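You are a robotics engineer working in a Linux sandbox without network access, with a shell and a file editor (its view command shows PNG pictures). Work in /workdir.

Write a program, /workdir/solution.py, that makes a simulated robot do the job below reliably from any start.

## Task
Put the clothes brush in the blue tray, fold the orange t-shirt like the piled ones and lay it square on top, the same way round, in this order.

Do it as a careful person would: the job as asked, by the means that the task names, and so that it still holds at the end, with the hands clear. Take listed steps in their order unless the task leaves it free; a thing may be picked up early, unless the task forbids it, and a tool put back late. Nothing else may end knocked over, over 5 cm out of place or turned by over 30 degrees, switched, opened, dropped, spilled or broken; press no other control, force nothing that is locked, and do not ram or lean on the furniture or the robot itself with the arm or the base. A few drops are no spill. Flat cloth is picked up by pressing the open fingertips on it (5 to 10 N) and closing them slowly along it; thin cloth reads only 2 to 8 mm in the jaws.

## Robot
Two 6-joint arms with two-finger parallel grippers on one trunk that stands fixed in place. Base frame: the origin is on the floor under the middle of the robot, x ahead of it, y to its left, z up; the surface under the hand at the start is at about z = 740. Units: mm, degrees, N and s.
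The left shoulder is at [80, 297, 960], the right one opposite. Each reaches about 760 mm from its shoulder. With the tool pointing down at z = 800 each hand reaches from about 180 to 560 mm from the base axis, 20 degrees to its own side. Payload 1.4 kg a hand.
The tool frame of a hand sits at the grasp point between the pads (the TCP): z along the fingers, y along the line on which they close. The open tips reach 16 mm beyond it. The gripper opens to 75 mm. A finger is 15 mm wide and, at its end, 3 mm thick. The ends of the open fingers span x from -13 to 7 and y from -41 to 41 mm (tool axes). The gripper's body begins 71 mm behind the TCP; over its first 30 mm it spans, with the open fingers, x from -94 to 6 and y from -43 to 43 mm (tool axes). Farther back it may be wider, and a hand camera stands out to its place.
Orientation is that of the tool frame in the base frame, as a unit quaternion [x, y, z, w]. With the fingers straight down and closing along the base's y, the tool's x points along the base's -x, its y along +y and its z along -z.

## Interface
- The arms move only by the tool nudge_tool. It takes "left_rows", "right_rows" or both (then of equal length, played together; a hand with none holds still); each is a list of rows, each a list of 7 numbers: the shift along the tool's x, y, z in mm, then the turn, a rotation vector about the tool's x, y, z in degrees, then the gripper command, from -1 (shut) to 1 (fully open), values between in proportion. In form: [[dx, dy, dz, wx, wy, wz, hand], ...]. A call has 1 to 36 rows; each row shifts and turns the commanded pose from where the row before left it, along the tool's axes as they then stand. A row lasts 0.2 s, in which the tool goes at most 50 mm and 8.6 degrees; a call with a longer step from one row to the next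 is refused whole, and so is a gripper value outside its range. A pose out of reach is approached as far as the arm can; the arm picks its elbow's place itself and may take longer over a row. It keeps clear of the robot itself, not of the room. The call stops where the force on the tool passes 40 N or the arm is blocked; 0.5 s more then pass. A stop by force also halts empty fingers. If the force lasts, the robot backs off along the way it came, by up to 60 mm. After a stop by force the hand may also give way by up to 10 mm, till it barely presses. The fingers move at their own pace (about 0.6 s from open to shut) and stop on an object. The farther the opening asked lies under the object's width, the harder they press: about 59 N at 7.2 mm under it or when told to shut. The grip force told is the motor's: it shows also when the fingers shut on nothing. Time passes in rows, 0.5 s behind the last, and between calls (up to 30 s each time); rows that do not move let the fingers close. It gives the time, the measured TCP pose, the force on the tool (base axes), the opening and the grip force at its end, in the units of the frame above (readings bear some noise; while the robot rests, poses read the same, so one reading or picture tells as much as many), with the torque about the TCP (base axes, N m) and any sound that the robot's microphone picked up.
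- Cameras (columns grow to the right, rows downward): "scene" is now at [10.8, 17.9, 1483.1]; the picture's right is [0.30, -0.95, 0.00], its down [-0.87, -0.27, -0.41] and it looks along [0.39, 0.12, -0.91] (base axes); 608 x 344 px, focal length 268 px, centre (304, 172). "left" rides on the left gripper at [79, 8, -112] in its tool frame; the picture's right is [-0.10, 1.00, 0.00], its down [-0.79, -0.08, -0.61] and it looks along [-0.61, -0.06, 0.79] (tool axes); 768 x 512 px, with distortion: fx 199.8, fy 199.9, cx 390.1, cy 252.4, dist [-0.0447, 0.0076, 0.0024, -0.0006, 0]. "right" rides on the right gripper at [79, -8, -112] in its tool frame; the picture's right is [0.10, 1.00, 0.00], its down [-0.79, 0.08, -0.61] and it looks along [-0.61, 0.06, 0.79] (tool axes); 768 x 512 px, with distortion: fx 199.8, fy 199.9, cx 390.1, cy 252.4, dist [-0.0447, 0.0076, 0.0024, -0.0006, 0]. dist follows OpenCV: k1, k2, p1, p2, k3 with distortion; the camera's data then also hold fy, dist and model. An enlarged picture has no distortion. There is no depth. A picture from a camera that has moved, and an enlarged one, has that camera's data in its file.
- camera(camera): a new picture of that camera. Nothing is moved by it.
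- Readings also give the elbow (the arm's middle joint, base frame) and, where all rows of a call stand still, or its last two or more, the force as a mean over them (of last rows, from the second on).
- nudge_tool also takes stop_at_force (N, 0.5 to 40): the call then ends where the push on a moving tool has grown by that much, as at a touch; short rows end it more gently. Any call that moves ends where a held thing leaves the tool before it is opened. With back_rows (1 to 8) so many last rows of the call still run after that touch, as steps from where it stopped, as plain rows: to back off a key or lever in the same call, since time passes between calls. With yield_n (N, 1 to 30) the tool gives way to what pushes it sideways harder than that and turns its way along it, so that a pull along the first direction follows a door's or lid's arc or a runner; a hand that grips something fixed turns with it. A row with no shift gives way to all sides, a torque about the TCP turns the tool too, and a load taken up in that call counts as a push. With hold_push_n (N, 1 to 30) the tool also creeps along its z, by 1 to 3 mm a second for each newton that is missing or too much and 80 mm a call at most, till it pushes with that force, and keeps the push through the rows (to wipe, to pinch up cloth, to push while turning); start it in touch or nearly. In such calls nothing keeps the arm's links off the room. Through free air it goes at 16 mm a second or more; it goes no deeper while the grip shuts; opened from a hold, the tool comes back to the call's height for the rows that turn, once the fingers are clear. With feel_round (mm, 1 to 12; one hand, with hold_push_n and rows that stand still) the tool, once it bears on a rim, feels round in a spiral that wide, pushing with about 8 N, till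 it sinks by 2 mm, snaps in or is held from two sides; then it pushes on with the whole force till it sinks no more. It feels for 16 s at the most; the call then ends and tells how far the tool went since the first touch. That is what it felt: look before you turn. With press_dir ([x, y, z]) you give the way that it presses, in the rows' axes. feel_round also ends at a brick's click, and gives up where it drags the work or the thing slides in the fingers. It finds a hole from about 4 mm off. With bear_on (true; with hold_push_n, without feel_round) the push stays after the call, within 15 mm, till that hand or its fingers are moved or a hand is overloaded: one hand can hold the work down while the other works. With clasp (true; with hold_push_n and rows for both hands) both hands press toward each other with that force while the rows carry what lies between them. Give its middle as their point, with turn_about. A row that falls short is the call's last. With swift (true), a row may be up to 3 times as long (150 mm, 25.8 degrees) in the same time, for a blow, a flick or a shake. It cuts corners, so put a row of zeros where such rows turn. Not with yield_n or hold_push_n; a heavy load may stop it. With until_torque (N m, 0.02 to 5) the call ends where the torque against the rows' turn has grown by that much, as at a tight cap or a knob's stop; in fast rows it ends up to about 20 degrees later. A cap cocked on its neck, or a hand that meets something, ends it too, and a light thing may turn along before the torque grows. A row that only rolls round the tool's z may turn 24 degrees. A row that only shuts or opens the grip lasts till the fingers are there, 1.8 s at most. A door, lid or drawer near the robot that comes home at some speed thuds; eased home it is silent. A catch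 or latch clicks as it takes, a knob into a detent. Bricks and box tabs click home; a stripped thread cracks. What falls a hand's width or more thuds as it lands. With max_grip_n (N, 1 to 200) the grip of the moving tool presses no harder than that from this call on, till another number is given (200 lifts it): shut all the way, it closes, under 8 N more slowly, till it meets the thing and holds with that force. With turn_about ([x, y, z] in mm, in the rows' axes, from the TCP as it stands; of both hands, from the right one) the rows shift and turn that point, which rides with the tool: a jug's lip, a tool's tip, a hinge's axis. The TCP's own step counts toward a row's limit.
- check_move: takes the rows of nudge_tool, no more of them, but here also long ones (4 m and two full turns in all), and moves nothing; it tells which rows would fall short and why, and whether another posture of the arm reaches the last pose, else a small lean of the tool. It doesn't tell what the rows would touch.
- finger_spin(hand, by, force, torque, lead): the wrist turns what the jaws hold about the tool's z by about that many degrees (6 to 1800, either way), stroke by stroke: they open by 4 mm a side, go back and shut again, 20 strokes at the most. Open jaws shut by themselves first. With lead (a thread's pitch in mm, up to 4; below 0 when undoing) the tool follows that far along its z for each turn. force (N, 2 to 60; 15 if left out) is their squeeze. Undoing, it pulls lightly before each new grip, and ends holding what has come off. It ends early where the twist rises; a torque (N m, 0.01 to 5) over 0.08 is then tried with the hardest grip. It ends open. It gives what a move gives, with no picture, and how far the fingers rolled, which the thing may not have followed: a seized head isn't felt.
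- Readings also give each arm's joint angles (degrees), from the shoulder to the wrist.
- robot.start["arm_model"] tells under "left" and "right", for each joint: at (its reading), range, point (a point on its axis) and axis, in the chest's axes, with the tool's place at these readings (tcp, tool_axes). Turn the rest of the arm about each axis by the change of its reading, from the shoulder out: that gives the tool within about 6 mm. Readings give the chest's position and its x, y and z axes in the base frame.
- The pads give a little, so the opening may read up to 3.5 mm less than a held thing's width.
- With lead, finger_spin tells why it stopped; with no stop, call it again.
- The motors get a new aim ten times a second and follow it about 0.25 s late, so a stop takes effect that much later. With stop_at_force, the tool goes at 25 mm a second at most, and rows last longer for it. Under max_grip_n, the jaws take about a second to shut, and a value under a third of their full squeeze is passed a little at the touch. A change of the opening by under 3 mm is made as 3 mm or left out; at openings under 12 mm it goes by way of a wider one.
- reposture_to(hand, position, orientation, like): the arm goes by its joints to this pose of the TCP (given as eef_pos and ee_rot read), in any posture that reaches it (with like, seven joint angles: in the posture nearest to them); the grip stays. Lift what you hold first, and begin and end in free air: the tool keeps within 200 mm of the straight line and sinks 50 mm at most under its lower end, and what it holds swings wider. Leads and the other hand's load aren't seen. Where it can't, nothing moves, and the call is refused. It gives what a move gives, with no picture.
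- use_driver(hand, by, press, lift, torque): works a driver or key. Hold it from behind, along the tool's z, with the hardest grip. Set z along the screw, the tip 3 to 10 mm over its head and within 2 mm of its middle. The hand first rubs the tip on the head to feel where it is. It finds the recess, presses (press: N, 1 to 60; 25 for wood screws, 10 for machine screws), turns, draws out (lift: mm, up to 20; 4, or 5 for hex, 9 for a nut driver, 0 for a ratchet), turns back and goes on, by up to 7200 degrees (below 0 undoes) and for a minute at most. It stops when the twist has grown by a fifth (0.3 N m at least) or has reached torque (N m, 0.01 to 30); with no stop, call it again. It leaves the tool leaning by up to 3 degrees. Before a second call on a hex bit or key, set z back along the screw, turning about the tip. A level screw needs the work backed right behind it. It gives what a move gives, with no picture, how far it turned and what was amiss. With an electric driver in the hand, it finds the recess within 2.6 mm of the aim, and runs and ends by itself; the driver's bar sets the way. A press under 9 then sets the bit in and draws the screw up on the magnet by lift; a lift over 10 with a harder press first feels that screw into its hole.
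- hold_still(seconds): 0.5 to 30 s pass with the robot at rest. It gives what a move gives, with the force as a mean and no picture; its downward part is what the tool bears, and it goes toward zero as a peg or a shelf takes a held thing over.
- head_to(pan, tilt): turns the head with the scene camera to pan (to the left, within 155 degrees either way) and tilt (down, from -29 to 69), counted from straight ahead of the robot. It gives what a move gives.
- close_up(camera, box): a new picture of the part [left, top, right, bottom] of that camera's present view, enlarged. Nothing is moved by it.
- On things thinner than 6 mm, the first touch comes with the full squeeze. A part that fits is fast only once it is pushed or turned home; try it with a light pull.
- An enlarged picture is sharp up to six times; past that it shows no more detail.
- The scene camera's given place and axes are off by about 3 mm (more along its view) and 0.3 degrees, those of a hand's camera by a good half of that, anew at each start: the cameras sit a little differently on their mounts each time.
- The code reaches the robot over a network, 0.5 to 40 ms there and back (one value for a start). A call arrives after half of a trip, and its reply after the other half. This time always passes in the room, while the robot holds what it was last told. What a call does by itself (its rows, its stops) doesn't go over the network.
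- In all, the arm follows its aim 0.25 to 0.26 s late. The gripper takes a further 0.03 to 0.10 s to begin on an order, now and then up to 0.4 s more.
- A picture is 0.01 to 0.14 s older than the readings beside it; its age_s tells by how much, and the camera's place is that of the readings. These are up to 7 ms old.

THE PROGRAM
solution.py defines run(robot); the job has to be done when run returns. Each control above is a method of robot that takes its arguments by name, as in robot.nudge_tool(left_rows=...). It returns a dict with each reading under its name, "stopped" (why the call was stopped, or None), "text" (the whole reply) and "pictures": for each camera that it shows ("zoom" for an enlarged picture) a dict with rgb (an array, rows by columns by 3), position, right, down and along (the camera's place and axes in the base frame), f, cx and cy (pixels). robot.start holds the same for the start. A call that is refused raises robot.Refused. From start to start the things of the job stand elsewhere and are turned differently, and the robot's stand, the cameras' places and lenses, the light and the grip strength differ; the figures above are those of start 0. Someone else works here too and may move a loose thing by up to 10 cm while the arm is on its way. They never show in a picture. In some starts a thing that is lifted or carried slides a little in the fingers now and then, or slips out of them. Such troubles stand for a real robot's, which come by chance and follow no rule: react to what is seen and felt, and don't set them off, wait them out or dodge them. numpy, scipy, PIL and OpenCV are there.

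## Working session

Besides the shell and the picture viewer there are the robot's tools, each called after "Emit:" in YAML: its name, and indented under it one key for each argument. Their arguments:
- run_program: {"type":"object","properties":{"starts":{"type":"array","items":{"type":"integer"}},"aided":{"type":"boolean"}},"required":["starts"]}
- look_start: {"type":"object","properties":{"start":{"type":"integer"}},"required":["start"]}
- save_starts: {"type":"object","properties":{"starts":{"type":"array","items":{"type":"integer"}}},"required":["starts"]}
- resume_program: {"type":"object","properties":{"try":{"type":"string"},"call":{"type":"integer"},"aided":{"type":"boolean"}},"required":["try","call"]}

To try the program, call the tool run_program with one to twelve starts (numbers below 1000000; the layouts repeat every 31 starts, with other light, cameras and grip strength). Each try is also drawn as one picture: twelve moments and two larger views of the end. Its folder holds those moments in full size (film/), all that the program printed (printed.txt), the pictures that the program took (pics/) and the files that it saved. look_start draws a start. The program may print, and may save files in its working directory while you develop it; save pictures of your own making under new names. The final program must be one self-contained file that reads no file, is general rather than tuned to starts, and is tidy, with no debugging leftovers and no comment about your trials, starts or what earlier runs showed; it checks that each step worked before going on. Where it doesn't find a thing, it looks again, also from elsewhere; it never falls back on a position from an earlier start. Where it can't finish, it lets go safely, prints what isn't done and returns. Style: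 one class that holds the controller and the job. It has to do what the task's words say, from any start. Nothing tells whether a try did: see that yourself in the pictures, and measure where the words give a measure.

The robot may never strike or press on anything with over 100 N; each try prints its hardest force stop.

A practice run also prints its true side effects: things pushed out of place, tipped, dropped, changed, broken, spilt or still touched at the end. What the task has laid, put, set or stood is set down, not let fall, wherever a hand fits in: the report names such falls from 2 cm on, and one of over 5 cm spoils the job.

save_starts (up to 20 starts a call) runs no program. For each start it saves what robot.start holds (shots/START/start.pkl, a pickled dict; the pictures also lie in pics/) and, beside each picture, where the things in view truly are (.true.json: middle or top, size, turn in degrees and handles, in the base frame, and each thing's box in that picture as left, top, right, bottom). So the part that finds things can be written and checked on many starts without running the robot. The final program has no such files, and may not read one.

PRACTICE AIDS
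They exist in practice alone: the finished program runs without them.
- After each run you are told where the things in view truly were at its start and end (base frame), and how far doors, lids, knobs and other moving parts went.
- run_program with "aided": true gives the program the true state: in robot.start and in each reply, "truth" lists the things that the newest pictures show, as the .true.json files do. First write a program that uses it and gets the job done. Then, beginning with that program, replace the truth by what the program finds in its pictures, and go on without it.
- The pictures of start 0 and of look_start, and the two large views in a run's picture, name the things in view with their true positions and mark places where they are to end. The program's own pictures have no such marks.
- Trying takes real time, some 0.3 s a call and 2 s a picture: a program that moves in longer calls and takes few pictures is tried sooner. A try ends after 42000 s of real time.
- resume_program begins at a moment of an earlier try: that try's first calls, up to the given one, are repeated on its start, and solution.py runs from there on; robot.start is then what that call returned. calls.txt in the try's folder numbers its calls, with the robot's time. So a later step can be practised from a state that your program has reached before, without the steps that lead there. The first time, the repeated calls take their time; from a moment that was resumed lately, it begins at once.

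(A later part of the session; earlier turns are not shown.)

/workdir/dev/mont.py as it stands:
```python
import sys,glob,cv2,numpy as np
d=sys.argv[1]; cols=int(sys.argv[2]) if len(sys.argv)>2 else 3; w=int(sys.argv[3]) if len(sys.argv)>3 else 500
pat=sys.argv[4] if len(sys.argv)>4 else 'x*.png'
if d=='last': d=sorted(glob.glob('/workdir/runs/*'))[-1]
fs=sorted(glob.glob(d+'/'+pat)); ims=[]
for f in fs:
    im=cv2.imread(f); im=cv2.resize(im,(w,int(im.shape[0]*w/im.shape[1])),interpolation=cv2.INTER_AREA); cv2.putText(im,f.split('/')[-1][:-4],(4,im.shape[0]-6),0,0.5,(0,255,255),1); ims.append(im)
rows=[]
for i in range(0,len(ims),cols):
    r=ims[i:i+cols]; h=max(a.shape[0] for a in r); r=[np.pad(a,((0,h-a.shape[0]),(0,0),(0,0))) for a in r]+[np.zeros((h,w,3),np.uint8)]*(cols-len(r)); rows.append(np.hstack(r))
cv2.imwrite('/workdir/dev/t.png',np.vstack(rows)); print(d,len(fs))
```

```bash
cd /workdir; ls; ls dev; cat dev/core.py
```

```text
dev
pics
runs
shots
solution.py
start0
__pycache__
col.py
colfit.py
colmodel.pkl
colmodel_mir.pkl
colq.pkl
core.py
core_old.py
crop.py
dry.py
exp.py
kin.py
lib.py
m0.png
m16.png
m24.png
m8.png
mont.py
multi.sh
summ.py
t.png
tmp
u.png
vis.py
import re
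import cv2
import numpy as np
from scipy.spatial.transform import Rotation

HANDS = ("left", "right")
UP = np.array([0.0, 0.0, 1.0])
TABLE = 740.0
TIP = np.array([-3.0, 0.0, 16.0])
JOINTS = [0, 1, 3, 4, 5, 6]
STIFFNESS = np.array([80.0, 80.0, 80.0, 20.0, 20.0, 20.0])
# Balls that wrap an arm at the joint angles UPRIGHT: link, then x, y, z from the shoulder, then radius.
UPRIGHT = np.radians([0, 0, 90, 90, 90, 0])
BALLS = np.array([[1, 20, 0, 0, 58], [1, 20, 0, 120, 42], [1, 15, 0, 241, 57], [2, 44, 36, 315, 52], [2, 44, -36, 315, 52],
                  [2, 116, 0, 328, 40], [2, 166, 0, 328, 38], [2, 214, 0, 332, 42], [3, 265, 0, 317, 52],
                  [3, 326, 0, 255, 43], [4, 270, 0, 255, 35], [5, 267, 0, 225, 33], [5, 130, 0, 202, 10],
                  [5, 170, 0, 200, 3], [5, 225, 0, 84, 18], [5, 219, 38, 140, 4], [5, 219, -38, 140, 4],
                  [5, 308, 32, 140, 7], [5, 308, -32, 140, 7]], float)
# The corners of a gripper's body and camera, in its tool frame.
CORNERS = np.array([[6, 43, -71], [6, -43, -71], [-94, 43, -71], [-94, -43, -71], [104, 20, -100], [104, -20, -100],
                    [75, 20, -88], [75, -20, -88]], float)
MAP_X, MAP_Y = (150, 880), (-680, 700)


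class Halt(Exception):
    pass


def unit(v):
    return np.asarray(v, float) / np.linalg.norm(v)

def at_height(p, z):
    return np.array([p[0], p[1], z], float)

def left_of(d):
    return np.array([-d[1], d[0]])

def heading(d):
    return np.degrees(np.arctan2(d[1], d[0]))

def toward(degrees):
    return np.array([np.cos(np.radians(degrees)), np.sin(np.radians(degrees))])

def turn(axis, degrees):
    return Rotation.from_rotvec(unit(axis) * np.radians(degrees)).as_matrix()

def lean(direction, degrees):
    return turn([direction[1], -direction[0], 0.0], degrees)

def facing(yaw, tilt=0.0):
    return lean(toward(yaw), tilt) @ turn(UP, yaw) @ np.diag([-1.0, 1.0, -1.0])

def rotvec(matrix):
    return Rotation.from_matrix(matrix).as_rotvec()

def blend(a, b, share):
    return a @ Rotation.from_rotvec(rotvec(a.T @ b) * share).as_matrix()


class Core:
    def __init__(self, robot, model=None):
        self.robot = robot
        self.state = robot.start
        self.arms = {h: self.read_arm((model or robot.start)["arm_model"][h], (model or robot.start)["chest position"]) for h in HANDS}
        self.aim, self.joints = {}, {}
        self.gap = {h: (0.0 if self.state[h + "_gripper_force"] > 5 else min(75.0, self.state[h + "_grip_width"])) for h in HANDS}
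        for hand in HANDS:
            self.resync(hand)
        self.scene = None

    # ---------------------------------------------------------------- kinematics
    def read_arm(self, model, chest):
        axes = np.array([unit(model["axis"][j]) for j in JOINTS])
        limits = np.radians(np.array(model["range"])[JOINTS] + [4.0, -4.0])
        limits[2, 0] = np.radians(34.0)
        arm = dict(zero=np.radians(np.array(model["at"])[JOINTS]), limits=limits, axes=axes,
                   cross=np.array([np.cross(np.eye(3), a) for a in axes]),
                   points=np.array(model["point"])[JOINTS] + chest, tcp=np.array(model["tcp"]) + chest,
                   tool=Rotation.from_matrix(np.array(model["tool_axes"]).T).as_matrix())
        rot, shift = (a[0, BALLS[:, 0].astype(int)] for a in self.links(arm, UPRIGHT))
        arm["balls"] = np.einsum("bji,bj->bi", rot, BALLS[:, 1:4] + at_height(arm["points"][0], chest[2]) - shift)
        return arm

    @staticmethod
    def links(arm, q):
        """How each link is turned and shifted against the arm's model, for a batch of joint sets."""
        q = np.atleast_2d(q)
        rots, shifts = [np.tile(np.eye(3), (len(q), 1, 1))], [np.zeros((len(q), 3))]
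        for k, point, angle in zip(arm["cross"], arm["points"], (q - arm["zero"]).T):
            rots.append(rots[-1] @ (np.eye(3) + np.sin(angle)[:, None, None] * k + (1 - np.cos(angle))[:, None, None] * (k @ k)))
            shifts.append(shifts[-1] + (rots[-2] - rots[-1]) @ point)
        return np.stack(rots[1:], 1), np.stack(shifts[1:], 1)

    def forward(self, hand, q):
        """TCP, tool axes and ball centres, for a batch of joint sets."""
        arm, link = self.arms[hand], BALLS[:, 0].astype(int)
        rot, shift = self.links(arm, q)
        return (rot[:, 5] @ arm["tcp"] + shift[:, 5], rot[:, 5] @ arm["tool"],
                np.einsum("nbij,bj->nbi", rot[:, link], arm["balls"]) + shift[:, link])

    def pose(self, hand, q):
        tcp, rot, _ = self.forward(hand, q)
        return tcp[0] + rot[0] @ TIP, rot[0]

    def pressing(self, hand, q, force):
        """The joint aim that makes the soft arm press straight down with this force."""
        arm = self.arms[hand]
        rot, shift = self.links(arm, q)
        lever = (rot[:, 5] @ arm["tcp"] + shift[:, 5])[:, None] - np.einsum("nlij,lj->nli", rot, arm["points"]) - shift
        rise = np.cross(np.einsum("nlij,lj->nli", rot, arm["axes"]), lever)[..., 2]
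        return q - (force * rise / 1000 / STIFFNESS).reshape(np.shape(q))

    @staticmethod
    def room(shapes):
        """How far the balls are from the other arm's, and from the robot's body."""
        radii = BALLS[:, 4]
        apart = np.linalg.norm(shapes["left"][:, :, None] - shapes["right"][:, None], axis=-1) - radii[:, None] - radii
        gaps = [apart.reshape(len(apart), -1) - 16]
        for centres in shapes.values():
            x, y, z = np.broadcast_to(centres, (len(apart),) + centres.shape[1:])[:, 8:].transpose(2, 0, 1)
            ahead, above = x - 164, z - 861
            slab = np.hypot(np.maximum(ahead, 0), np.maximum(above, 0)) + np.minimum(np.maximum(ahead, above), 0)
            shoulder = np.sqrt((x - 64) ** 2 + (np.abs(y) - 299) ** 2 + np.maximum(z - 1017, 0) ** 2) - 60
            gaps += [slab - radii[8:] - 8, shoulder - radii[8:] - 10]
        return np.concatenate(gaps, 1)

    def solve(self, goals, start, floor=TABLE, force=0.0, level=False, margin=0.0):
        """Joints that bring each hand's fingertips to its goal, turned as near as can be to the wish."""
        hands = list(goals)
        q = np.concatenate([start[h] for h in hands])
        before = q.copy()
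        low, high = np.concatenate([self.arms[h]["limits"] for h in hands]).T
        idle = {h: self.forward(h, start[h])[2] for h in HANDS}

        def misfit(batch):
            terms, shapes, pressed = [(batch - before) * 0.3], dict(idle), dict(idle)
            terms.append(300 * (np.minimum(batch - low, 0) + np.maximum(batch - high, 0)))
            for i, hand in enumerate(hands):
                joints = batch[:, 6 * i:6 * i + 6]
                tcp, rot, shapes[hand] = self.forward(hand, joints)
                terms += [tcp + rot @ TIP - goals[hand][0], 6.0 * rotvec(rot @ goals[hand][1].T)]
                terms.append(np.minimum(tcp[:, 2:] + rot[:, 2] @ CORNERS.T - floor - 10, 0))
                if level:
                    terms.append(100.0 * rot[:, 2:, 1])
                if force:
                    pressed[hand] = self.forward(hand, self.pressing(hand, joints, force))[2]
            terms += [np.minimum(self.room(s) - margin, 0) for s in ((shapes, pressed) if force else (shapes,))]
            return np.concatenate(terms, 1)

        probe, damping = np.vstack([np.zeros(len(q)), 1e-5 * np.eye(len(q))]), 1.0
        terms = misfit(q + probe)
        for _ in range(60):
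            slope = (terms[1:] - terms[0]) / 1e-5
            step = -np.linalg.solve(slope @ slope.T + damping * np.eye(len(q)), slope @ terms[0])
            step *= min(1.0, 0.3 / max(np.abs(step).max(), 1e-9))
            trial = misfit(q + step + probe)
            gain = terms[0] @ terms[0] - trial[0] @ trial[0]
            if gain > -0.0 or terms[0] @ terms[0] + 40 > trial[0] @ trial[0] and damping <= 1.0 and _ < 25:
                q, terms, damping = q + step, trial, max(damping / 4, 1.0)
            else:
                damping *= 8
            if np.abs(step).max() < 1e-3:
                break
        return {h: q[6 * i:6 * i + 6] for i, h in enumerate(hands)}

    # ---------------------------------------------------------------- motion
    def resync(self, hand):
        self.aim[hand] = (np.array(self.state[hand + "_eef_pos"], float),
                          Rotation.from_quat(self.state[hand + "_ee_rot"]).as_matrix())
        self.joints[hand] = np.radians(np.array(self.state[hand + "_joint angles"])[JOINTS])

    def plan(self, paths, start=None, **limits):
        """paths: for each hand a list of (fingertip place, wished orientation). Gives a list of joint sets."""
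        now, steps = dict(start or self.joints), []
        for goals in zip(*paths.values()):
            steps.append(self.solve(dict(zip(paths, goals)), now, **limits))
            now.update(steps[-1])
        return steps

    def rows_for(self, steps, gaps):
        aim, rows, ends = dict(self.aim), {h: [] for h in steps[0]}, []
        for step, gap in zip(steps, gaps):
            goal = {h: tuple(a[0] for a in self.forward(h, q)[:2]) for h, q in step.items()}
            parts = int(max(max(np.linalg.norm(p - aim[h][0]) / 49, np.linalg.norm(rotvec(aim[h][1].T @ r)) / 0.148)
                            for h, (p, r) in goal.items())) + 1
            for left in range(parts, 0, -1):
                for hand, (p, r) in goal.items():
                    p0, r0 = aim[hand]
                    aim[hand] = (p0 + (p - p0) / left, blend(r0, r, 1 / left))
                    grip = (self.gap[hand] if gap is None else gap) / 37.5 - 1
                    rows[hand].append([float(v) for v in np.r_[r0.T @ (aim[hand][0] - p0),
                                                               np.degrees(rotvec(r0.T @ aim[hand][1])), grip]])
                ends.append((dict(aim), step, gap))
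        return rows, ends

    def play(self, steps, gaps=None, **options):
        rows, ends = self.rows_for(steps, gaps if isinstance(gaps, list) else [gaps] * len(steps))
        for first in range(0, len(ends), 36):
            self.state = self.robot.nudge_tool(**{h + "_rows": r[first:first + 36] for h, r in rows.items()}, **options)
            aim, step, gap = ends[first:first + 36][-1]
            self.aim.update(aim)
            self.joints.update(step)
            if gap is not None:
                self.gap.update({h: gap for h in rows})
            self.played(list(rows))
            if self.state["stopped"] or "out of reach" in self.state["text"]:
                for hand in rows:
                    self.resync(hand)
                return False
        return True

    def played(self, hands):
        pass

    def line(self, goals, pace=30.0, start=None):
        """Straight paths from the present poses to these goals."""
        now = {h: self.pose(h, (start or self.joints)[h]) for h in goals}
        count = int(max(max(np.linalg.norm(goals[h][0] - now[h][0]) / pace,
                            np.linalg.norm(rotvec(now[h][1].T @ goals[h][1])) / 0.13) for h in goals)) + 1
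        return {h: [(now[h][0] + (goals[h][0] - now[h][0]) * s, blend(now[h][1], goals[h][1], s))
                    for s in np.arange(1, count + 1) / count] for h in goals}

    def transit(self, target, clear=TABLE + 110):
        """Steps of free hands to these joints, by a way that keeps the fingers high."""
        shares = np.linspace(0, 1, 41)
        ways = {h: self.forward(h, self.joints[h] + shares[:, None] * (q - self.joints[h]))[:2] for h, q in target.items()}
        paths = {}
        for hand, (tcp, rot) in ways.items():
            tips = tcp + rot @ TIP
            straight = tips[0] + shares[:, None] * (tips[-1] - tips[0])
            tips[:, :2] = np.where(straight[:, :1] > tips[:, :1], straight[:, :2], tips[:, :2])
            away = [np.linalg.norm(tips[:, :2] - tips[i, :2], axis=1) for i in (0, -1)]
            tips[:, 2] = np.maximum(straight[:, 2], np.minimum(clear, np.minimum(tips[0, 2] + away[0], tips[-1, 2] + away[1])))
            paths[hand] = (tips, rot)
        effort = np.max([np.maximum(np.linalg.norm(np.diff(t, axis=0), axis=1) / 42,
                                    np.linalg.norm(rotvec(r[:-1].transpose(0, 2, 1) @ r[1:]), axis=1) / 0.125)
                         for t, r in paths.values()], axis=0)
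        picks = np.nonzero(np.diff(np.floor(np.r_[0, np.cumsum(effort)])))[0] + 1
        return self.plan({h: [(t[i], r[i]) for i in picks if i < 40] for h, (t, r) in paths.items()}, margin=10.0) + [target]

    def rest_joints(self, hand):
        side = 1 if hand == "left" else -1
        seed = {h: self.arms[h]["zero"] for h in HANDS}
        return self.solve({hand: (np.array([310.0, side * 560.0, 945.0]), facing(side * 35, 10))}, seed)[hand]

    def reach(self, goals, **limits):
        """Joints for these goals, found from the middle of the joints' ranges."""
        seed = {h: self.rest[h] for h in HANDS}
        for hand, (tip, _) in goals.items():
            arm = self.arms[hand]
            now = arm["points"][3] - arm["points"][0]
            swing = np.radians(heading(tip - arm["points"][0]) - heading(now)) * arm["axes"][0, 2]
            seed[hand] = np.r_[arm["zero"][0] + swing, np.radians([45, 85, 40, 90, 0])]
        return self.solve(goals, seed, **limits)

    def park(self):
        away = {h: q for h, q in self.rest.items() if np.abs(q - self.joints[h]).max() > 0.05}
        if away:
            self.play(self.transit(away), 75.0)

    # ---------------------------------------------------------------- pictures
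    @staticmethod
    def project(picture, points):
        ray = np.asarray(points, float) - picture["position"]
        depth = ray @ picture["along"]
        return np.stack([picture["cx"] + picture["f"] * (ray @ picture["right"]) / depth,
                         picture["cy"] + picture["f"] * (ray @ picture["down"]) / depth], -1)

    def picture_of(self, x_range, y_range):
        if self.scene is None:
            self.scene = self.robot.camera(camera="scene")["pictures"]["scene"]
        pixels = self.project(self.scene, [[x, y, TABLE] for x in x_range for y in y_range])
        size = self.scene["rgb"].shape[1::-1]
        box = np.r_[np.clip(pixels.min(0), 0, size), np.clip(pixels.max(0), 0, size)]
        return self.robot.close_up(camera="scene", box=[float(v) for v in box])["pictures"]["zoom"]

    def from_above(self, picture, z):
        x, y = np.meshgrid(np.arange(*MAP_X), np.arange(*MAP_Y), indexing="ij")
        pixels = self.project(picture, np.stack([x, y, np.full(x.shape, z)], -1)).astype(np.float32) - 0.5
        view = cv2.remap(picture["rgb"], pixels[..., 0], pixels[..., 1], cv2.INTER_LINEAR).astype(np.float32)
        sample = view[50:650:5, 200:-200:5].reshape(-1, 3)
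        sample = sample[sample.max(1) > 0]
        bright = sample.min(1)
        return cv2.GaussianBlur(view / np.median(sample[bright >= np.percentile(bright, 75)], 0), (0, 0), 1.0)

    @staticmethod
    def outlines(mask, least):
        mask = cv2.morphologyEx(mask.astype(np.uint8), cv2.MORPH_OPEN, np.ones((3, 3), np.uint8))
        found = cv2.findContours(mask, cv2.RETR_EXTERNAL, cv2.CHAIN_APPROX_NONE)[0]
        found = sorted((c for c in found if cv2.contourArea(c) > least), key=cv2.contourArea, reverse=True)
        return [c[:, 0, ::-1] + np.array([MAP_X[0], MAP_Y[0]], float) for c in found]

    @staticmethod
    def orange(view):
        red, green, blue = view.transpose(2, 0, 1)
        return (green < 0.62 * red) & (blue < 0.46 * red) & (red > 0.15)
```

```bash
cd /workdir; cat dev/exp.py; echo -----; cat solution.py
```

```text
import os,time,pickle,builtins
from core import *
import vis
def print(*a):
    with open('log.txt','a') as f: builtins.print(*a,file=f)
def startno():
    import re
    return int(re.search(r'start(\d+)',os.getcwd())[1])
class X(Core):
    def __init__(s,robot):
        if 'left_eef_pos' not in robot.start: robot.start=robot.hold_still(seconds=0.5)
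        Core.__init__(s,robot,None if 'arm_model' in robot.start else pickle.load(open('/workdir/shots/0/start.pkl','rb')))
        s.rest={h:s.rest_joints(h) for h in HANDS}; s.n=0; s.t0=time.time(); s.tag=''
    def played(s,hs):
        r=s.state; o=f"[{r['clock']:.1f}/{time.time()-s.t0:.0f}] {s.tag} {r['stopped'] or ''}"
        for h in hs:
            p=np.array(r[h+'_eef_pos']); R=Rotation.from_quat(r[h+'_ee_rot']).as_matrix()
            o+=f" | {h[0]} tip{np.round(p+R@TIP).astype(int)} z{np.round(R[:,2],2)} err{np.round(p-s.aim[h][0]).astype(int)} F{np.round(r[h+'_contact_force']).astype(int)} w{r[h+'_grip_width']}/{r[h+'_gripper_force']:.0f}"
        print(o)
        for l in r['text'].split('\n'):
            k=l.split(':')[0]
            if not any(x in k for x in ('clock','_eef','_ee_rot','_force','_torque','_grip','_joint','_elbow','joints allow','chest','head pan','_mean','truth','stops so far')): print('      !',l)
    def keep(s,name,im):
        s.n+=1; vis.save(f'x{s.n:02d}_{name}.png',im)
    def snap(s,name,cam='scene',box=((150,950),(-500,500))):
        s.keep(name,s.picture_of(*box)['rgb'] if cam=='scene' else s.robot.camera(camera=cam)['pictures'][cam]['rgb'])
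    def look(s,name,z=745,box=(170,770,-300,450),rng=((180,800),(-560,560))):
        s.tag='park'; s.park(); p=s.picture_of(*rng)
        s.keep(name,vis.topdown(p,*box,z=z,s=1.0))
        bs=s.outlines(s.orange(s.from_above(p,z)),20000); bs.sort(key=lambda b:-b[:,1].mean()); return bs
    def pinch(s,goals,gap=30,force=7,z=TABLE+1):
        goals={h:(at_height(p,z),R) for h,(p,R) in goals.items()}
        q=s.reach(goals,level=True,force=force); start={**s.joints,**q}
        got={h:s.pose(h,q[h]) for h in q}
        for h in q:
            e=np.linalg.norm(got[h][0]-goals[h][0])
            print('   pinch',h,goals[h][0].round(),'miss',e.round(1),'q',np.degrees(q[h]).round(),'dR',np.degrees(rotvec(got[h][1]@goals[h][1].T)).round())
        up=s.plan({h:[(p+UP*d,R) for d in (12,30,55)] for h,(p,R) in got.items()},start,level=True)
        press={h:s.pressing(h,q[h],force) for h in q}
        s.tag='over'; s.play(s.transit(up[-1]),gap)
        s.tag='down'; s.play([up[1],up[0],q,press,press])
        gaps=[float(g) for g in np.arange(gap-6,12,-6)]+[0.,0.]
        s.tag='close'; s.play([press]*len(gaps),gaps)
        s.joints.update(q); return got
    def release(s,hs,gap=25.,back=18,rise=10):
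        now={h:s.pose(h,s.joints[h]) for h in hs}
        steps=[{h:s.joints[h] for h in hs}]*2+s.plan({h:[(p-R[:,2]*back*k+UP*rise*k,R) for k in (1,2,3,4)] for h,(p,R) in now.items()})
        s.tag='open'; s.play(steps,gap)
    def fold_over(s,h,A,B,R0,roll=50,k=0.75,zend=14):
        p0,R0=s.pinch({h:(A,R0)})[h]
        if s.state[h+'_grip_width']<1: print('MISSED')
        L=np.linalg.norm(A-B)/2; n=int(L/14)+4; d=unit(A-B); path=[]
        for a in np.arange(1,n+1)/n:
            path.append((at_height(A+(B-A)*(1-np.cos(np.pi*a))/2,TABLE+4+zend*a+k*L*np.sin(np.pi*a)),lean(d,roll*a)@R0))
        s.tag='arc'; s.play(s.plan({h:path})); s.release([h])
def edge_pts(K,O,U,side,us):
    u=(K-O)@U; v=(K-O)@left_of(U); return np.array([side*np.max(side*v[np.abs(u-a)<2]) for a in us])
def flat_frame(K):
    a=K[np.argmax(K[:,1])]; b=K[np.argmin(K[:,1])]; W=unit(a-b); U=-left_of(W); O=(a+b)/2
    u=(K-O)@U; v=(K-O)@W; O=O+U*np.median(u[(u<u.min()+25)&(v<0)&(v>-150)])
    return O,U,W
def strip_frame(K,U0=np.array([1.,0])):
    (cx,cy),(w,h),a=cv2.minAreaRect(K.astype(np.float32)); U=toward(a)
    if abs(U@U0)<0.707: U=left_of(U); w,h=h,w
    U=U*np.sign(U@U0); W=left_of(U); O=np.array([cx,cy])-U*w/2
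    us=np.linspace(25,w-45,9); l=edge_pts(K,O,U,1,us); r=edge_pts(K,O,U,-1,us); m=np.polyfit(us,(l+r)/2,1)
    O=O+W*m[1]; U=unit(U+W*m[0]); W=left_of(U)
    print('strip len',round(w),'widths',np.round(l-r),'O',O.round(),'ang',heading(U).round(1))
    return O,U,W,w,float(np.mean(l-r))
def sides(c,hem_u=35,hem_extra=0,tip_extra=0):
    K=c.look('flat')[0]; O,U,W=flat_frame(K); ang=heading(U)
    for side in (1,-1):
        v=edge_pts(K,O,U,side,[hem_u])[0]; A=O+hem_u*U+(v-side*8)*W
        c.fold_over('left',A,A-side*W*(2*(182-8-107)+hem_extra),facing(ang,0))
        K=c.look('hem')[0]
        tip=K[np.argmax(side*K@W)]; A=tip-15*U-21*side*W
        c.fold_over('left',A,A-side*W*(2*(254-107)-20+tip_extra),facing(ang+side*20,20))
        K=c.look('sleeve')[0]
    return K

def side_frame(K,side,U0):
    """frame of the shirt from one unfolded side: straight side seam and sleeve tip"""
    W0=left_of(U0); tip=K[np.argmax(side*K@W0)]
    u=(K-tip)@U0; v=side*(K-tip)@W0
    E=K[(u>-350)&(u<-130)&(v>-125)]
    m=np.polyfit((E-tip)@U0,(E-tip)@W0,1); U=unit(U0+m[0]*W0); W=left_of(U)
    O=tip-387*U; O=O+W*((E.mean(0)-O)@W-side*182)
    return O,U,W,tip
def side_fold(c,K,side,U0,goal=None,edge=(117,117),k=0.8,lag=0,hem_u=18,slack=6,cuff=0.2,roll=45,zend=14):
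    O,U,W,tip=side_frame(K,side,U0); ang=heading(U)
    up,lo=np.array([387.,275]),np.array([281.,222]); n=unit([-53,106])
    for f in np.arange(cuff,0.9,0.05):
        s=up+(lo-up)*f-9*n; A=O+s[0]*U+side*s[1]*W
        if np.linalg.norm(A-[60,300])<655: break
    r=np.linalg.norm(A-[60,300]); tl=np.clip((r-440)/5.2,10,42)
    H=O+hem_u*U+side*174*W; rh=np.linalg.norm(H-[60,-300])
    Rh=facing(ang,0) if side<0 else facing(ang+80,np.clip((rh-440)/5.2,25,42))
    got=c.pinch({'left':(A,facing(ang+side*25,tl)),'right':(H,Rh)})
    print('frame',O.round(),round(ang,1),'cuff',round(f,2),'held',[c.state[h+'_grip_width'] for h in HANDS])
    tow=np.zeros(2) if goal is None else np.array(goal)-O
    paths={}
    for h,P,L,du in (('left',A,s[1]-edge[1],-slack),('right',H,174-edge[0],0)):
        R0=got[h][1]; d=side*W; path=[]
        have=np.degrees(np.arcsin(R0[:2,2]@d)); add=max(roll-have,0) if have<roll-15 else 10
        nt=int(np.linalg.norm(tow)/14)
        phases=[(a,0) for a in np.arange(1,4)/3*0.25]+[(0.25,t/max(nt,1)) for t in range(1,nt+1)]+[(a,1) for a in 0.25+0.75*np.arange(1,12)/11]
        for a,t in phases:
            p=P+tow*t-d*L*(1-np.cos(np.pi*a))+U*du*min(1,4*a)-d*lag*a*(nt>0)
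            path.append((at_height(p,TABLE+4+zend*a+k*L*np.sin(np.pi*a)),lean(d,add*a)@R0))
        paths[h]=path
    c.tag='arc'; c.play(c.plan(paths)); c.release(HANDS)
    return U
def half_fold(c,K,grip='side',lift=245,over=0,pitch=0,bow=15,U0=np.array([1.,0])):
    O,U,W,L,w=strip_frame(K,U0); ang=heading(U)
    near=K[((K-O)@U<45)]; vl,vr=((near-O)@W).max(),((near-O)@W).min()
    du,dv,yl,yr,t={'across':(9,20,80,90,0),'side':(18,9,0,0,-12),'diag':(13,13,45,-40,-12)}[grip]
    vs={'left':vl-dv,'right':vr+dv}
    got=c.pinch({h:(O+du*U+vs[h]*W,facing(ang+y,t)) for h,y in (('left',yl),('right',yr))})
    print('held',[c.state[h+'_grip_width'] for h in HANDS])
    def both(u,z,pitch=0): return {h:(at_height(O+u*U+vs[h]*W,TABLE+z),lean(U,pitch)@got[h][1]) for h in HANDS}
    c.tag='lift'
    c.play(c.plan(c.line(both(20,lift,10),pace=16)))
    p=c.picture_of((180,800),(-300,500)); c.keep('lifted',p['rgb']); b=c.outlines(c.orange(c.from_above(p,744)),300)
    uc=20+490-0.85*lift
    if b:
        P=np.vstack(b); u=(P-O)@U; v=(P-O)@W; m=(np.abs(v)<25)&(u>150)
        if m.any(): print('collar expected',uc,'seen',u[m].max()); uc=u[m].max() if abs(u[m].max()-uc)<60 else uc
    ue=uc+over-14; path={h:[] for h in HANDS}; n=18
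    for a in np.arange(1,n+1)/n:
        u=20+(ue-20)*a; z=min(lift,26+(ue-u)*0.93+bow*np.sin(np.pi*min(1,(ue-u)/240)))
        for h,g in both(u,z,10+pitch*a).items(): path[h].append(g)
    c.tag='lay'; c.play(c.plan(path)); c.release(HANDS)
def bye(c):
    c.tag='bye'
    c.play(c.transit(c.reach({'left':(np.array([330,330,960.]),facing(20,0)),'right':(np.array([330,-20,960.]),facing(60,0))})),75.)
    c.robot.head_to(pan=80,tilt=-20)
def box_of(K,U0):
    (cx,cy),(w,h),a=cv2.minAreaRect(K.astype(np.float32)); U=toward(a)
    if abs(U@U0)<0.707: U=left_of(U); w,h=h,w
    U=U*np.sign(U@U0); print('box',round(cx),round(cy),'len',round(w),'wid',round(h),'ang',round(heading(U),1),'fill',round(cv2.contourArea(K.astype(np.float32))/w/h,3))
    return np.array([cx,cy]),U,w,h
def twist(c,h,P,deg,shift=(0,0),force=5,gap=75.,z=TABLE+14,yaw0=None):
    base=c.arms[h]['points'][0][:2]; yaw0=heading(P+np.array(shift)/2-base)-deg/2 if yaw0 is None else yaw0
    q=c.reach({h:(at_height(P,z),facing(yaw0))},level=True); start={**c.joints,**q}
    up=c.plan({h:[(at_height(P,z+d),facing(yaw0)) for d in (15,50)]},start,level=True)
    c.tag='over'; c.play(c.transit(up[-1]),gap)
    n=int(abs(deg)/5)+1
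    st=c.plan({h:[(at_height(P+np.array(shift)*a,z),facing(yaw0+deg*a)) for a in np.arange(n+1)/n]},start,level=True)
    pr=[{h:c.pressing(h,s[h],force)} for s in st]
    c.tag='down'; c.play([up[0],st[0],pr[0],pr[0]])
    c.tag='twist'; c.play(pr[1:]); c.joints.update(st[-1])
    c.tag='up'; c.play(c.plan({h:[(at_height(P+np.array(shift),z+d),facing(yaw0+deg)) for d in (0,20,50,80)]}))
def carry(c,K,U0,pile,pang,gap=45,inset=12,side=20,start=15,end=22,zend=22,bow=25,tl=38,hang=222,snap=True):
    P,U,L,w=box_of(K,U0); F=-U; W=left_of(F); ang=heading(F)
    u=(K-P)@F; v=(K-P)@W; m=u>u.max()-60; vl,vr=v[m].max()-side,v[m].min()+side
    A={h:P+W*a+F*(u[np.abs(v-a)<8].max()-inset) for h,a in (('left',vl),('right',vr))}
    got=c.pinch({'left':(A['left'],facing(ang-90,tl)),'right':(A['right'],facing(ang-90,-8))},gap=gap,force=8,z=TABLE+5)
    print('held',[c.state[h+'_grip_width'] for h in HANDS])
    half=np.linalg.norm(A['left']-A['right'])/2; mid=(A['left']+A['right'])/2; a0=heading(A['left']-A['right'])-90
    def both(m,a,z): return {h:(at_height(m+s*half*left_of(toward(a)),z),turn(UP,a-a0)@got[h][1]) for h,s in (('left',1),('right',-1))}
    def go(seq,pace):
        path={h:[] for h in HANDS}
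        for x0,x1 in zip(seq,seq[1:]):
            x0,x1=np.array(x0),np.array(x1); n=int(max(np.linalg.norm((x1-x0)[[0,1,3]]),abs(x1[2]-x0[2])*4)/pace)+1
            for t in np.arange(1,n+1)/n:
                x=x0+(x1-x0)*t
                for h,g in both(x[:2],x[2],x[3]).items(): path[h].append(g)
        return c.play(c.plan(path,floor=783 if seq[0][3]>800 else TABLE))
    top=781; D=toward(pang); far=np.array(pile)+D*(122+start); near=np.array(pile)-D*(122-end); high=top+hang+25
    c.tag='lift'; go([(*mid,a0,TABLE+5),(*(mid-F*30),a0,TABLE+90),(*(mid-F*60),a0,high)],20)
    if snap: c.snap('hang',box=((150,800),(-300,400)))
    c.tag='carry'; go([(*(mid-F*60),a0,high),(*far,pang,high)],20)
    if snap: c.snap('above',box=((150,800),(-650,50)))
    seq=[(*far,pang,high)]+[(*(far+(near-far)*t),pang,top+hang-12+(zend-hang+12)*t+bow*np.sin(np.pi*t)) for t in np.linspace(0.04,1,14)]
    c.tag='lay'; go(seq,20)
    print('held',[c.state[h+'_grip_width'] for h in HANDS])
    c.release(HANDS,gap=35.)
def look_pile(c,name,pile):
    c.tag='park'; c.park(); p=c.picture_of((pile[0]-170,pile[0]+170),(pile[1]-170,pile[1]+170))
    c.keep(name,vis.topdown(p,int(pile[0])-160,int(pile[0])+160,int(pile[1])-160,int(pile[1])+160,z=800,s=1.5))
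from scipy.spatial import cKDTree
def register(old,new,T=None):
    """rigid 3x3 that takes the unchanged parts of the old outline onto the new"""
    T=np.eye(3) if T is None else T.copy(); tree=cKDTree(new)
    tan=np.roll(new,-6,0)-np.roll(new,6,0); nor=np.c_[-tan[:,1],tan[:,0]]; nor/=np.linalg.norm(nor,axis=1)[:,None]+1e-9
    t0=np.roll(old,-6,0)-np.roll(old,6,0); n0=np.c_[-t0[:,1],t0[:,0]]; n0/=np.linalg.norm(n0,axis=1)[:,None]+1e-9
    for lim in np.r_[np.linspace(40,4,20),[4]*5]:
        p=old@T[:2,:2].T+T[:2,2]; d,i=tree.query(p); m=(d<lim)&(np.sum(n0@T[:2,:2].T*nor[i],1)>0.9)&(p[:,0]>195)
        if m.sum()<30: break
        c=p[m].mean(0); n=nor[i[m]]; r=p[m]-c
        A=np.c_[n,(r[:,0]*n[:,1]-r[:,1]*n[:,0])/200]; x=np.linalg.solve(A.T@A+2*np.eye(3),A.T@np.sum((new[i[m]]-p[m])*n,1))
        T=motion(c,c+x[:2],np.degrees(x[2]/200))@T
    return T
def motion(a,b,deg):
    T=np.eye(3); T[:2,:2]=turn(UP,deg)[:2,:2]; T[:2,2]=b-T[:2,:2]@a; return T
def deep_point(K,d,inset):
    lo=K.min(0)-3; m=np.zeros((np.ptp(K,axis=0)+7).astype(int),np.uint8); cv2.fillPoly(m,[(K-lo)[:,::-1].astype(np.int32)],1)
    P=np.argwhere(cv2.distanceTransform(m,cv2.DIST_L2,5)>=inset)+lo; return P[np.argmax(P@d)]
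class Shirt:
    def __init__(s,c):
        s.c=c; s.K=c.look('flat')[0]; O,U,W=flat_frame(s.K); s.F=motion(np.zeros(2),O,heading(U))
        s.tips={side:s.local(deep_point(s.K,s.dir(side*70),13)) for side in (1,-1)}; print('frame',O.round(),heading(U).round(1),'tips',s.tips,'neck',s.top(0))
    def at(s,u,v): return (s.F@[u,v,1])[:2]
    def local(s,P): return (P-s.F[:2,2])@s.F[:2,:2]
    @property
    def ang(s): return heading(s.F[:2,0])
    def dir(s,deg): return toward(s.ang+deg)
    def top(s,v):
        L=s.local(s.K); return L[np.abs(L[:,1]-v)<4,0].max()
    def edges(s,side,us):
        L=s.local(s.K); return np.array([np.max(side*L[np.abs(L[:,0]-u)<2,1]) for u in us])
    def look(s,name,T=None):
        K=s.c.look(name)[0]; T=register(s.K,K,T); s.K=K; old=s.at(250,0); s.F=T@s.F
        us=[15,70,130,190,250,310,370,420,455]
        try: print(name,'moved',(s.at(250,0)-old).round(),'O',s.at(0,0).round(),'ang',s.ang.round(1),'L',s.edges(1,us).round().astype(int),'R',s.edges(-1,us).round().astype(int))
        except ValueError: pass
def tilt_for(c,h,P,lo=0): return float(np.clip((np.linalg.norm(P-c.arms[h]['points'][0][:2])-440)/5.2,lo,42))
def flip(c,h,A,B,d,yawA,yawB,roll=45,k=0.8,zend=14):
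    p0,R0=c.pinch({h:(A,facing(yawA,tilt_for(c,h,A,-5)))})[h]
    print('held',c.state[h+'_grip_width'])
    if c.state[h+'_grip_width']<0.8: c.release([h]); return False
    R1=lean(d,roll)@facing(yawB,tilt_for(c,h,B,-5))
    L=abs((A-B)@d)/2; n=int(L/14)+4; path=[]
    for a in np.arange(1,n+1)/n:
        path.append((at_height(A+(B-A)*(1-np.cos(np.pi*a))/2,TABLE+4+zend*a+k*L*np.sin(np.pi*a)),blend(R0,R1,a)))
    c.tag='arc'; c.play(c.plan({h:path})); c.release([h]); return True
def side1(c,S,side,vb=47,e=120,du=0,k=0.9,ya=35,yb=-25,hu=24):
    for _ in range(2):
        ok=flip(c,'left',S.at(hu,side*(S.edges(side,[hu])[0]-12)),S.at(hu,side*vb),S.dir(side*90),S.ang,S.ang); S.look('hem')
        if ok: break
    for _ in range(2):
        u,v=S.tips[side]
        ok=flip(c,'left',deep_point(S.K,S.dir(side*85),13),S.at(u+du,2*side*e-v),S.dir(side*90),S.ang+side*ya,S.ang+side*yb,k=k); S.look('sleeve')
        if ok: break
def slide(c,spots,T,force=4,gap=75.,z=TABLE+4):
    """spots: hand -> (place, yaw); all ride with the rigid motion T"""
    deg=heading(T[:2,0]); mid=np.mean([p for p,_ in spots.values()],0); end=(T@[*mid,1])[:2]
    n=int(max(abs(deg)/5,np.linalg.norm(end-mid)/12))+2
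    def at(a,dz=0):
        M=motion(mid,mid+(end-mid)*a,deg*a); out={}
        for h,(p,y) in spots.items():
            t=max(tilt_for(c,h,p,0),tilt_for(c,h,(T@[*p,1])[:2],0))
            out[h]=(at_height((M@[*p,1])[:2],z+dz),facing(y+deg*a,t))
        return out
    seq=lambda L:{h:[g[h] for g in L] for h in spots}
    q=c.reach(at(0),level=True,force=force); start={**c.joints,**q}
    up=c.plan(seq([at(0,15),at(0,50)]),start,level=True)
    c.tag='over'; c.play(c.transit(up[-1]),gap)
    st=c.plan(seq([at(a) for a in np.arange(n+1)/n]),start,level=True,force=force)
    pr=[{h:c.pressing(h,s[h],force) for h in spots} for s in st]
    c.tag='down'; c.play([up[0],st[0],pr[0],pr[0]])
    c.tag='slide'; c.play(pr[1:]); c.joints.update(st[-1])
    c.tag='up'; c.play(c.plan(seq([at(1,d) for d in (0,20,50,80)])))
-----
import sys; sys.path.insert(0,'/workdir/dev')
from exp import *
def run(robot):
    c=X(robot); c.state=robot.head_to(pan=0,tilt=60)
    V=startno()//31-6
    P=[dict(e=115,k=0.8),dict(e=122,k=0.95),dict(e=122,du=15,k=0.8),dict(e=128,du=15,k=0.95),dict(vb=35,e=122,du=-12,k=0.95),dict(vb=35,e=122,k=0.95,ya=10,yb=10),
       dict(e=122,du=25,k=0.95,ya=35,yb=0),dict(vb=60,e=122,k=0.65)][V]
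    S=Shirt(c)
    side1(c,S,1,**P); side1(c,S,-1,**P)
    T=motion(S.at(0,0),np.array([240,100.]),-S.ang)
    if V%2: slide(c,{'left':(S.at(330,0),-10),'right':(S.at(110,0),20)},T)
    else: slide(c,{'left':(S.at(245,0),-80)},T)
    S.look('slid',T)
    bye(c)
```

```bash
cd /workdir; cat dev/vis.py dev/multi.sh dev/crop.py dev/dry.py; ls runs | tail -30; ls shots | head -40; ls shots/0 shots/0/pics; nproc; free -g
```

```text
import numpy as np, cv2, json, sys
def loadpic(path):
    p=json.load(open(path[:-4]+'.json')); p={k:(np.array(v) if isinstance(v,list) else v) for k,v in p.items()}
    p['rgb']=cv2.imread(path)[:,:,::-1].copy(); return p
def project(p,P):
    d=np.asarray(P,float)-p['position']; z=d@p['along']; x=d@p['right']/z; y=d@p['down']/z
    if 'dist' in p:
        k1,k2,p1,p2,k3=p['dist']; r=x*x+y*y; g=1+k1*r+k2*r*r+k3*r**3
        x,y=x*g+2*p1*x*y+p2*(r+2*x*x), y*g+p1*(r+2*y*y)+2*p2*x*y
    return np.stack([p['cx']+p['f']*x,p['cy']+p.get('fy',p['f'])*y],-1)
def topdown(p,x0=100,x1=900,y0=-600,y1=700,z=742,s=1.0,grid=True):
    xs=np.arange(x1,x0,-1/s); ys=np.arange(y1,y0,-1/s)
    X,Y=np.meshgrid(xs,ys,indexing='ij'); uv=project(p,np.stack([X,Y,np.full_like(X,z)],-1)).astype(np.float32)-0.5
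    im=cv2.remap(p['rgb'],uv[...,0],uv[...,1],cv2.INTER_CUBIC)
    if grid:
        ov=im.copy()
        for x in range(int(np.ceil(x0/50))*50,int(x1),50):
            r=int((x1-x)*s); cv2.line(ov,(0,r),(im.shape[1],r),(0,160,255),1)
            if x%100==0: cv2.putText(im,str(x),(2,r-2),0,0.4,(255,255,0),1);cv2.putText(ov,str(x),(2,r-2),0,0.4,(255,255,0),1)
        for y in range(int(np.ceil(y0/50))*50,int(y1),50):
            c=int((y1-y)*s); cv2.line(ov,(c,0),(c,im.shape[0]),(0,160,255),1)
            if y%100==0: cv2.putText(im,str(y),(c+2,12),0,0.4,(255,255,0),1);cv2.putText(ov,str(y),(c+2,12),0,0.4,(255,255,0),1)
        im=cv2.addWeighted(im,0.75,ov,0.25,0)
    return im
def save(n,im): cv2.imwrite(n,im[:,:,::-1])
if __name__=='__main__':
    save('/workdir/dev/t.png',topdown(loadpic(sys.argv[1]),*[float(a) for a in sys.argv[2:]]))
#!/bin/bash
# montage of the newest run batch: pattern cols width
cd /workdir; n=$(ls runs | tail -1 | cut -c1-3); rm -f dev/tmp/*
for d in runs/${n}_*; do s=${d##*start}; for f in $d/${1:-x*}.png; do [ -f $f ] && cp $f dev/tmp/x$(printf %04d ${s%%_*})_$(basename $f); done; done
python3 dev/mont.py dev/tmp ${2:-5} ${3:-360}; date
import sys,glob,cv2,numpy as np
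# crop.py run 'patterns,..' starts x0 x1 y0 y1 cols scale : crops of the look() maps (box 170..770 x -300..450)
run,pats,starts=sys.argv[1],sys.argv[2].split(','),sys.argv[3].split(','); x0,x1,y0,y1,cols=map(int,sys.argv[4:9]); sc=float(sys.argv[9]); ims=[]
for p in pats:
    for s in starts:
        for f in sorted(glob.glob(f'/workdir/runs/{run}_start{s}*/x*{p}.png')):
            im=cv2.imread(f); im=im[770-x1:770-x0,max(0,450-y1):450-y0].copy(); im=np.clip(im*(200/np.percentile(im,90)),0,255).astype(np.uint8)
            im=cv2.resize(im,None,fx=sc,fy=sc,interpolation=cv2.INTER_AREA); cv2.putText(im,s+' '+f.split('/')[-1][1:-4],(3,14),0,0.45,(0,0,0),1); ims.append(im)
while len(ims)%cols: ims.append(ims[0]*0)
cv2.imwrite('/workdir/dev/t.png',np.vstack([np.hstack(ims[i:i+cols]) for i in range(0,len(ims),cols)]))
"""offline stand-in for the robot: plays rows exactly, to see what the planner does"""
import pickle,numpy as np,builtins,exp
from exp import *
exp.print=builtins.print
class Rob: start=pickle.load(open('/workdir/shots/0/start.pkl','rb'))
class D(X):
    verbose=True
    def plan(s,paths,start=None,**k):
        st=X.plan(s,paths,start,**k)
        s.miss=max(np.linalg.norm(s.pose(h,q[h])[0]-p[0]) for h in paths for q,p in zip(st,paths[h]))
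        s.dR=max(np.degrees(np.linalg.norm(rotvec(s.pose(h,q[h])[1].T@p[1]))) for h in paths for q,p in zip(st,paths[h]))
        return st
    def play(s,steps,gaps=None,**o):
        rows,ends=s.rows_for(steps,gaps if isinstance(gaps,list) else [gaps]*len(steps)); worst=99; jump=0
        for st in steps:
            jump=max(jump,max(np.degrees(np.abs(st[h]-s.joints[h])).max() for h in st))
            s.joints.update(st); worst=min(worst,s.room({h:s.forward(h,s.joints[h])[2] for h in HANDS}).min())
        s.aim.update(ends[-1][0]); s.state=dict(s.state,left_grip_width=3,right_grip_width=3)
        if s.verbose or worst<-5 or s.miss>4: builtins.print(f'   {s.tag}: rows {len(ends)} room {worst:.0f} miss {s.miss:.0f} dR {s.dR:.0f} jump {jump:.0f}')
        return True
    def snap(s,*a,**k): pass
def outline(O,ang):
    P=np.array([(0,0),(0,182),(291,185),(281,222),(387,275),(499,56),(484,0)],float); P=np.vstack([P,P[::-1]*[1,-1]])
    P=np.vstack([np.linspace(a,b,int(np.linalg.norm(a-b))+1) for a,b in zip(P,P[1:])]); U=toward(ang)
    return np.array(O)+P[:,:1]*U+P[:,1:]*left_of(U)
def strip(O,ang,w=210):
    P=np.array([(0,w/2),(490,w/2),(490,-w/2),(0,-w/2),(0,w/2)],float)
    P=np.vstack([np.linspace(a,b,int(np.linalg.norm(a-b))+1) for a,b in zip(P,P[1:])]); U=toward(ang)
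    return np.array(O)+P[:,:1]*U+P[:,1:]*left_of(U)
010_start65
010_start96
011_start104
011_start11
011_start135
011_start166
011_start42
011_start73
012_start11
013_start11
013_start42
013_start73
014_start11
014_start42
015_start123
015_start154
015_start185
015_start30
015_start61
015_start92
016_start92
017_start92
018_start216
018_start247
018_start278
018_start309
018_start340
018_start371
018_start402
018_start433
0
1
10
11
12
13
14
15
16
17
18
19
2
20
21
22
23
24
25
26
27
28
29
3
30
4
5
6
7
8
9
shots/0:
pics
start.pkl

shots/0/pics:
000_left.json
000_left.png
000_left.true.json
000_right.json
000_right.png
000_right.true.json
000_scene.json
000_scene.png
000_scene.true.json
2
               total        used        free      shared  buff/cache   available
Mem:               3           0           3           0           0           3
Swap:              0           0           0
```

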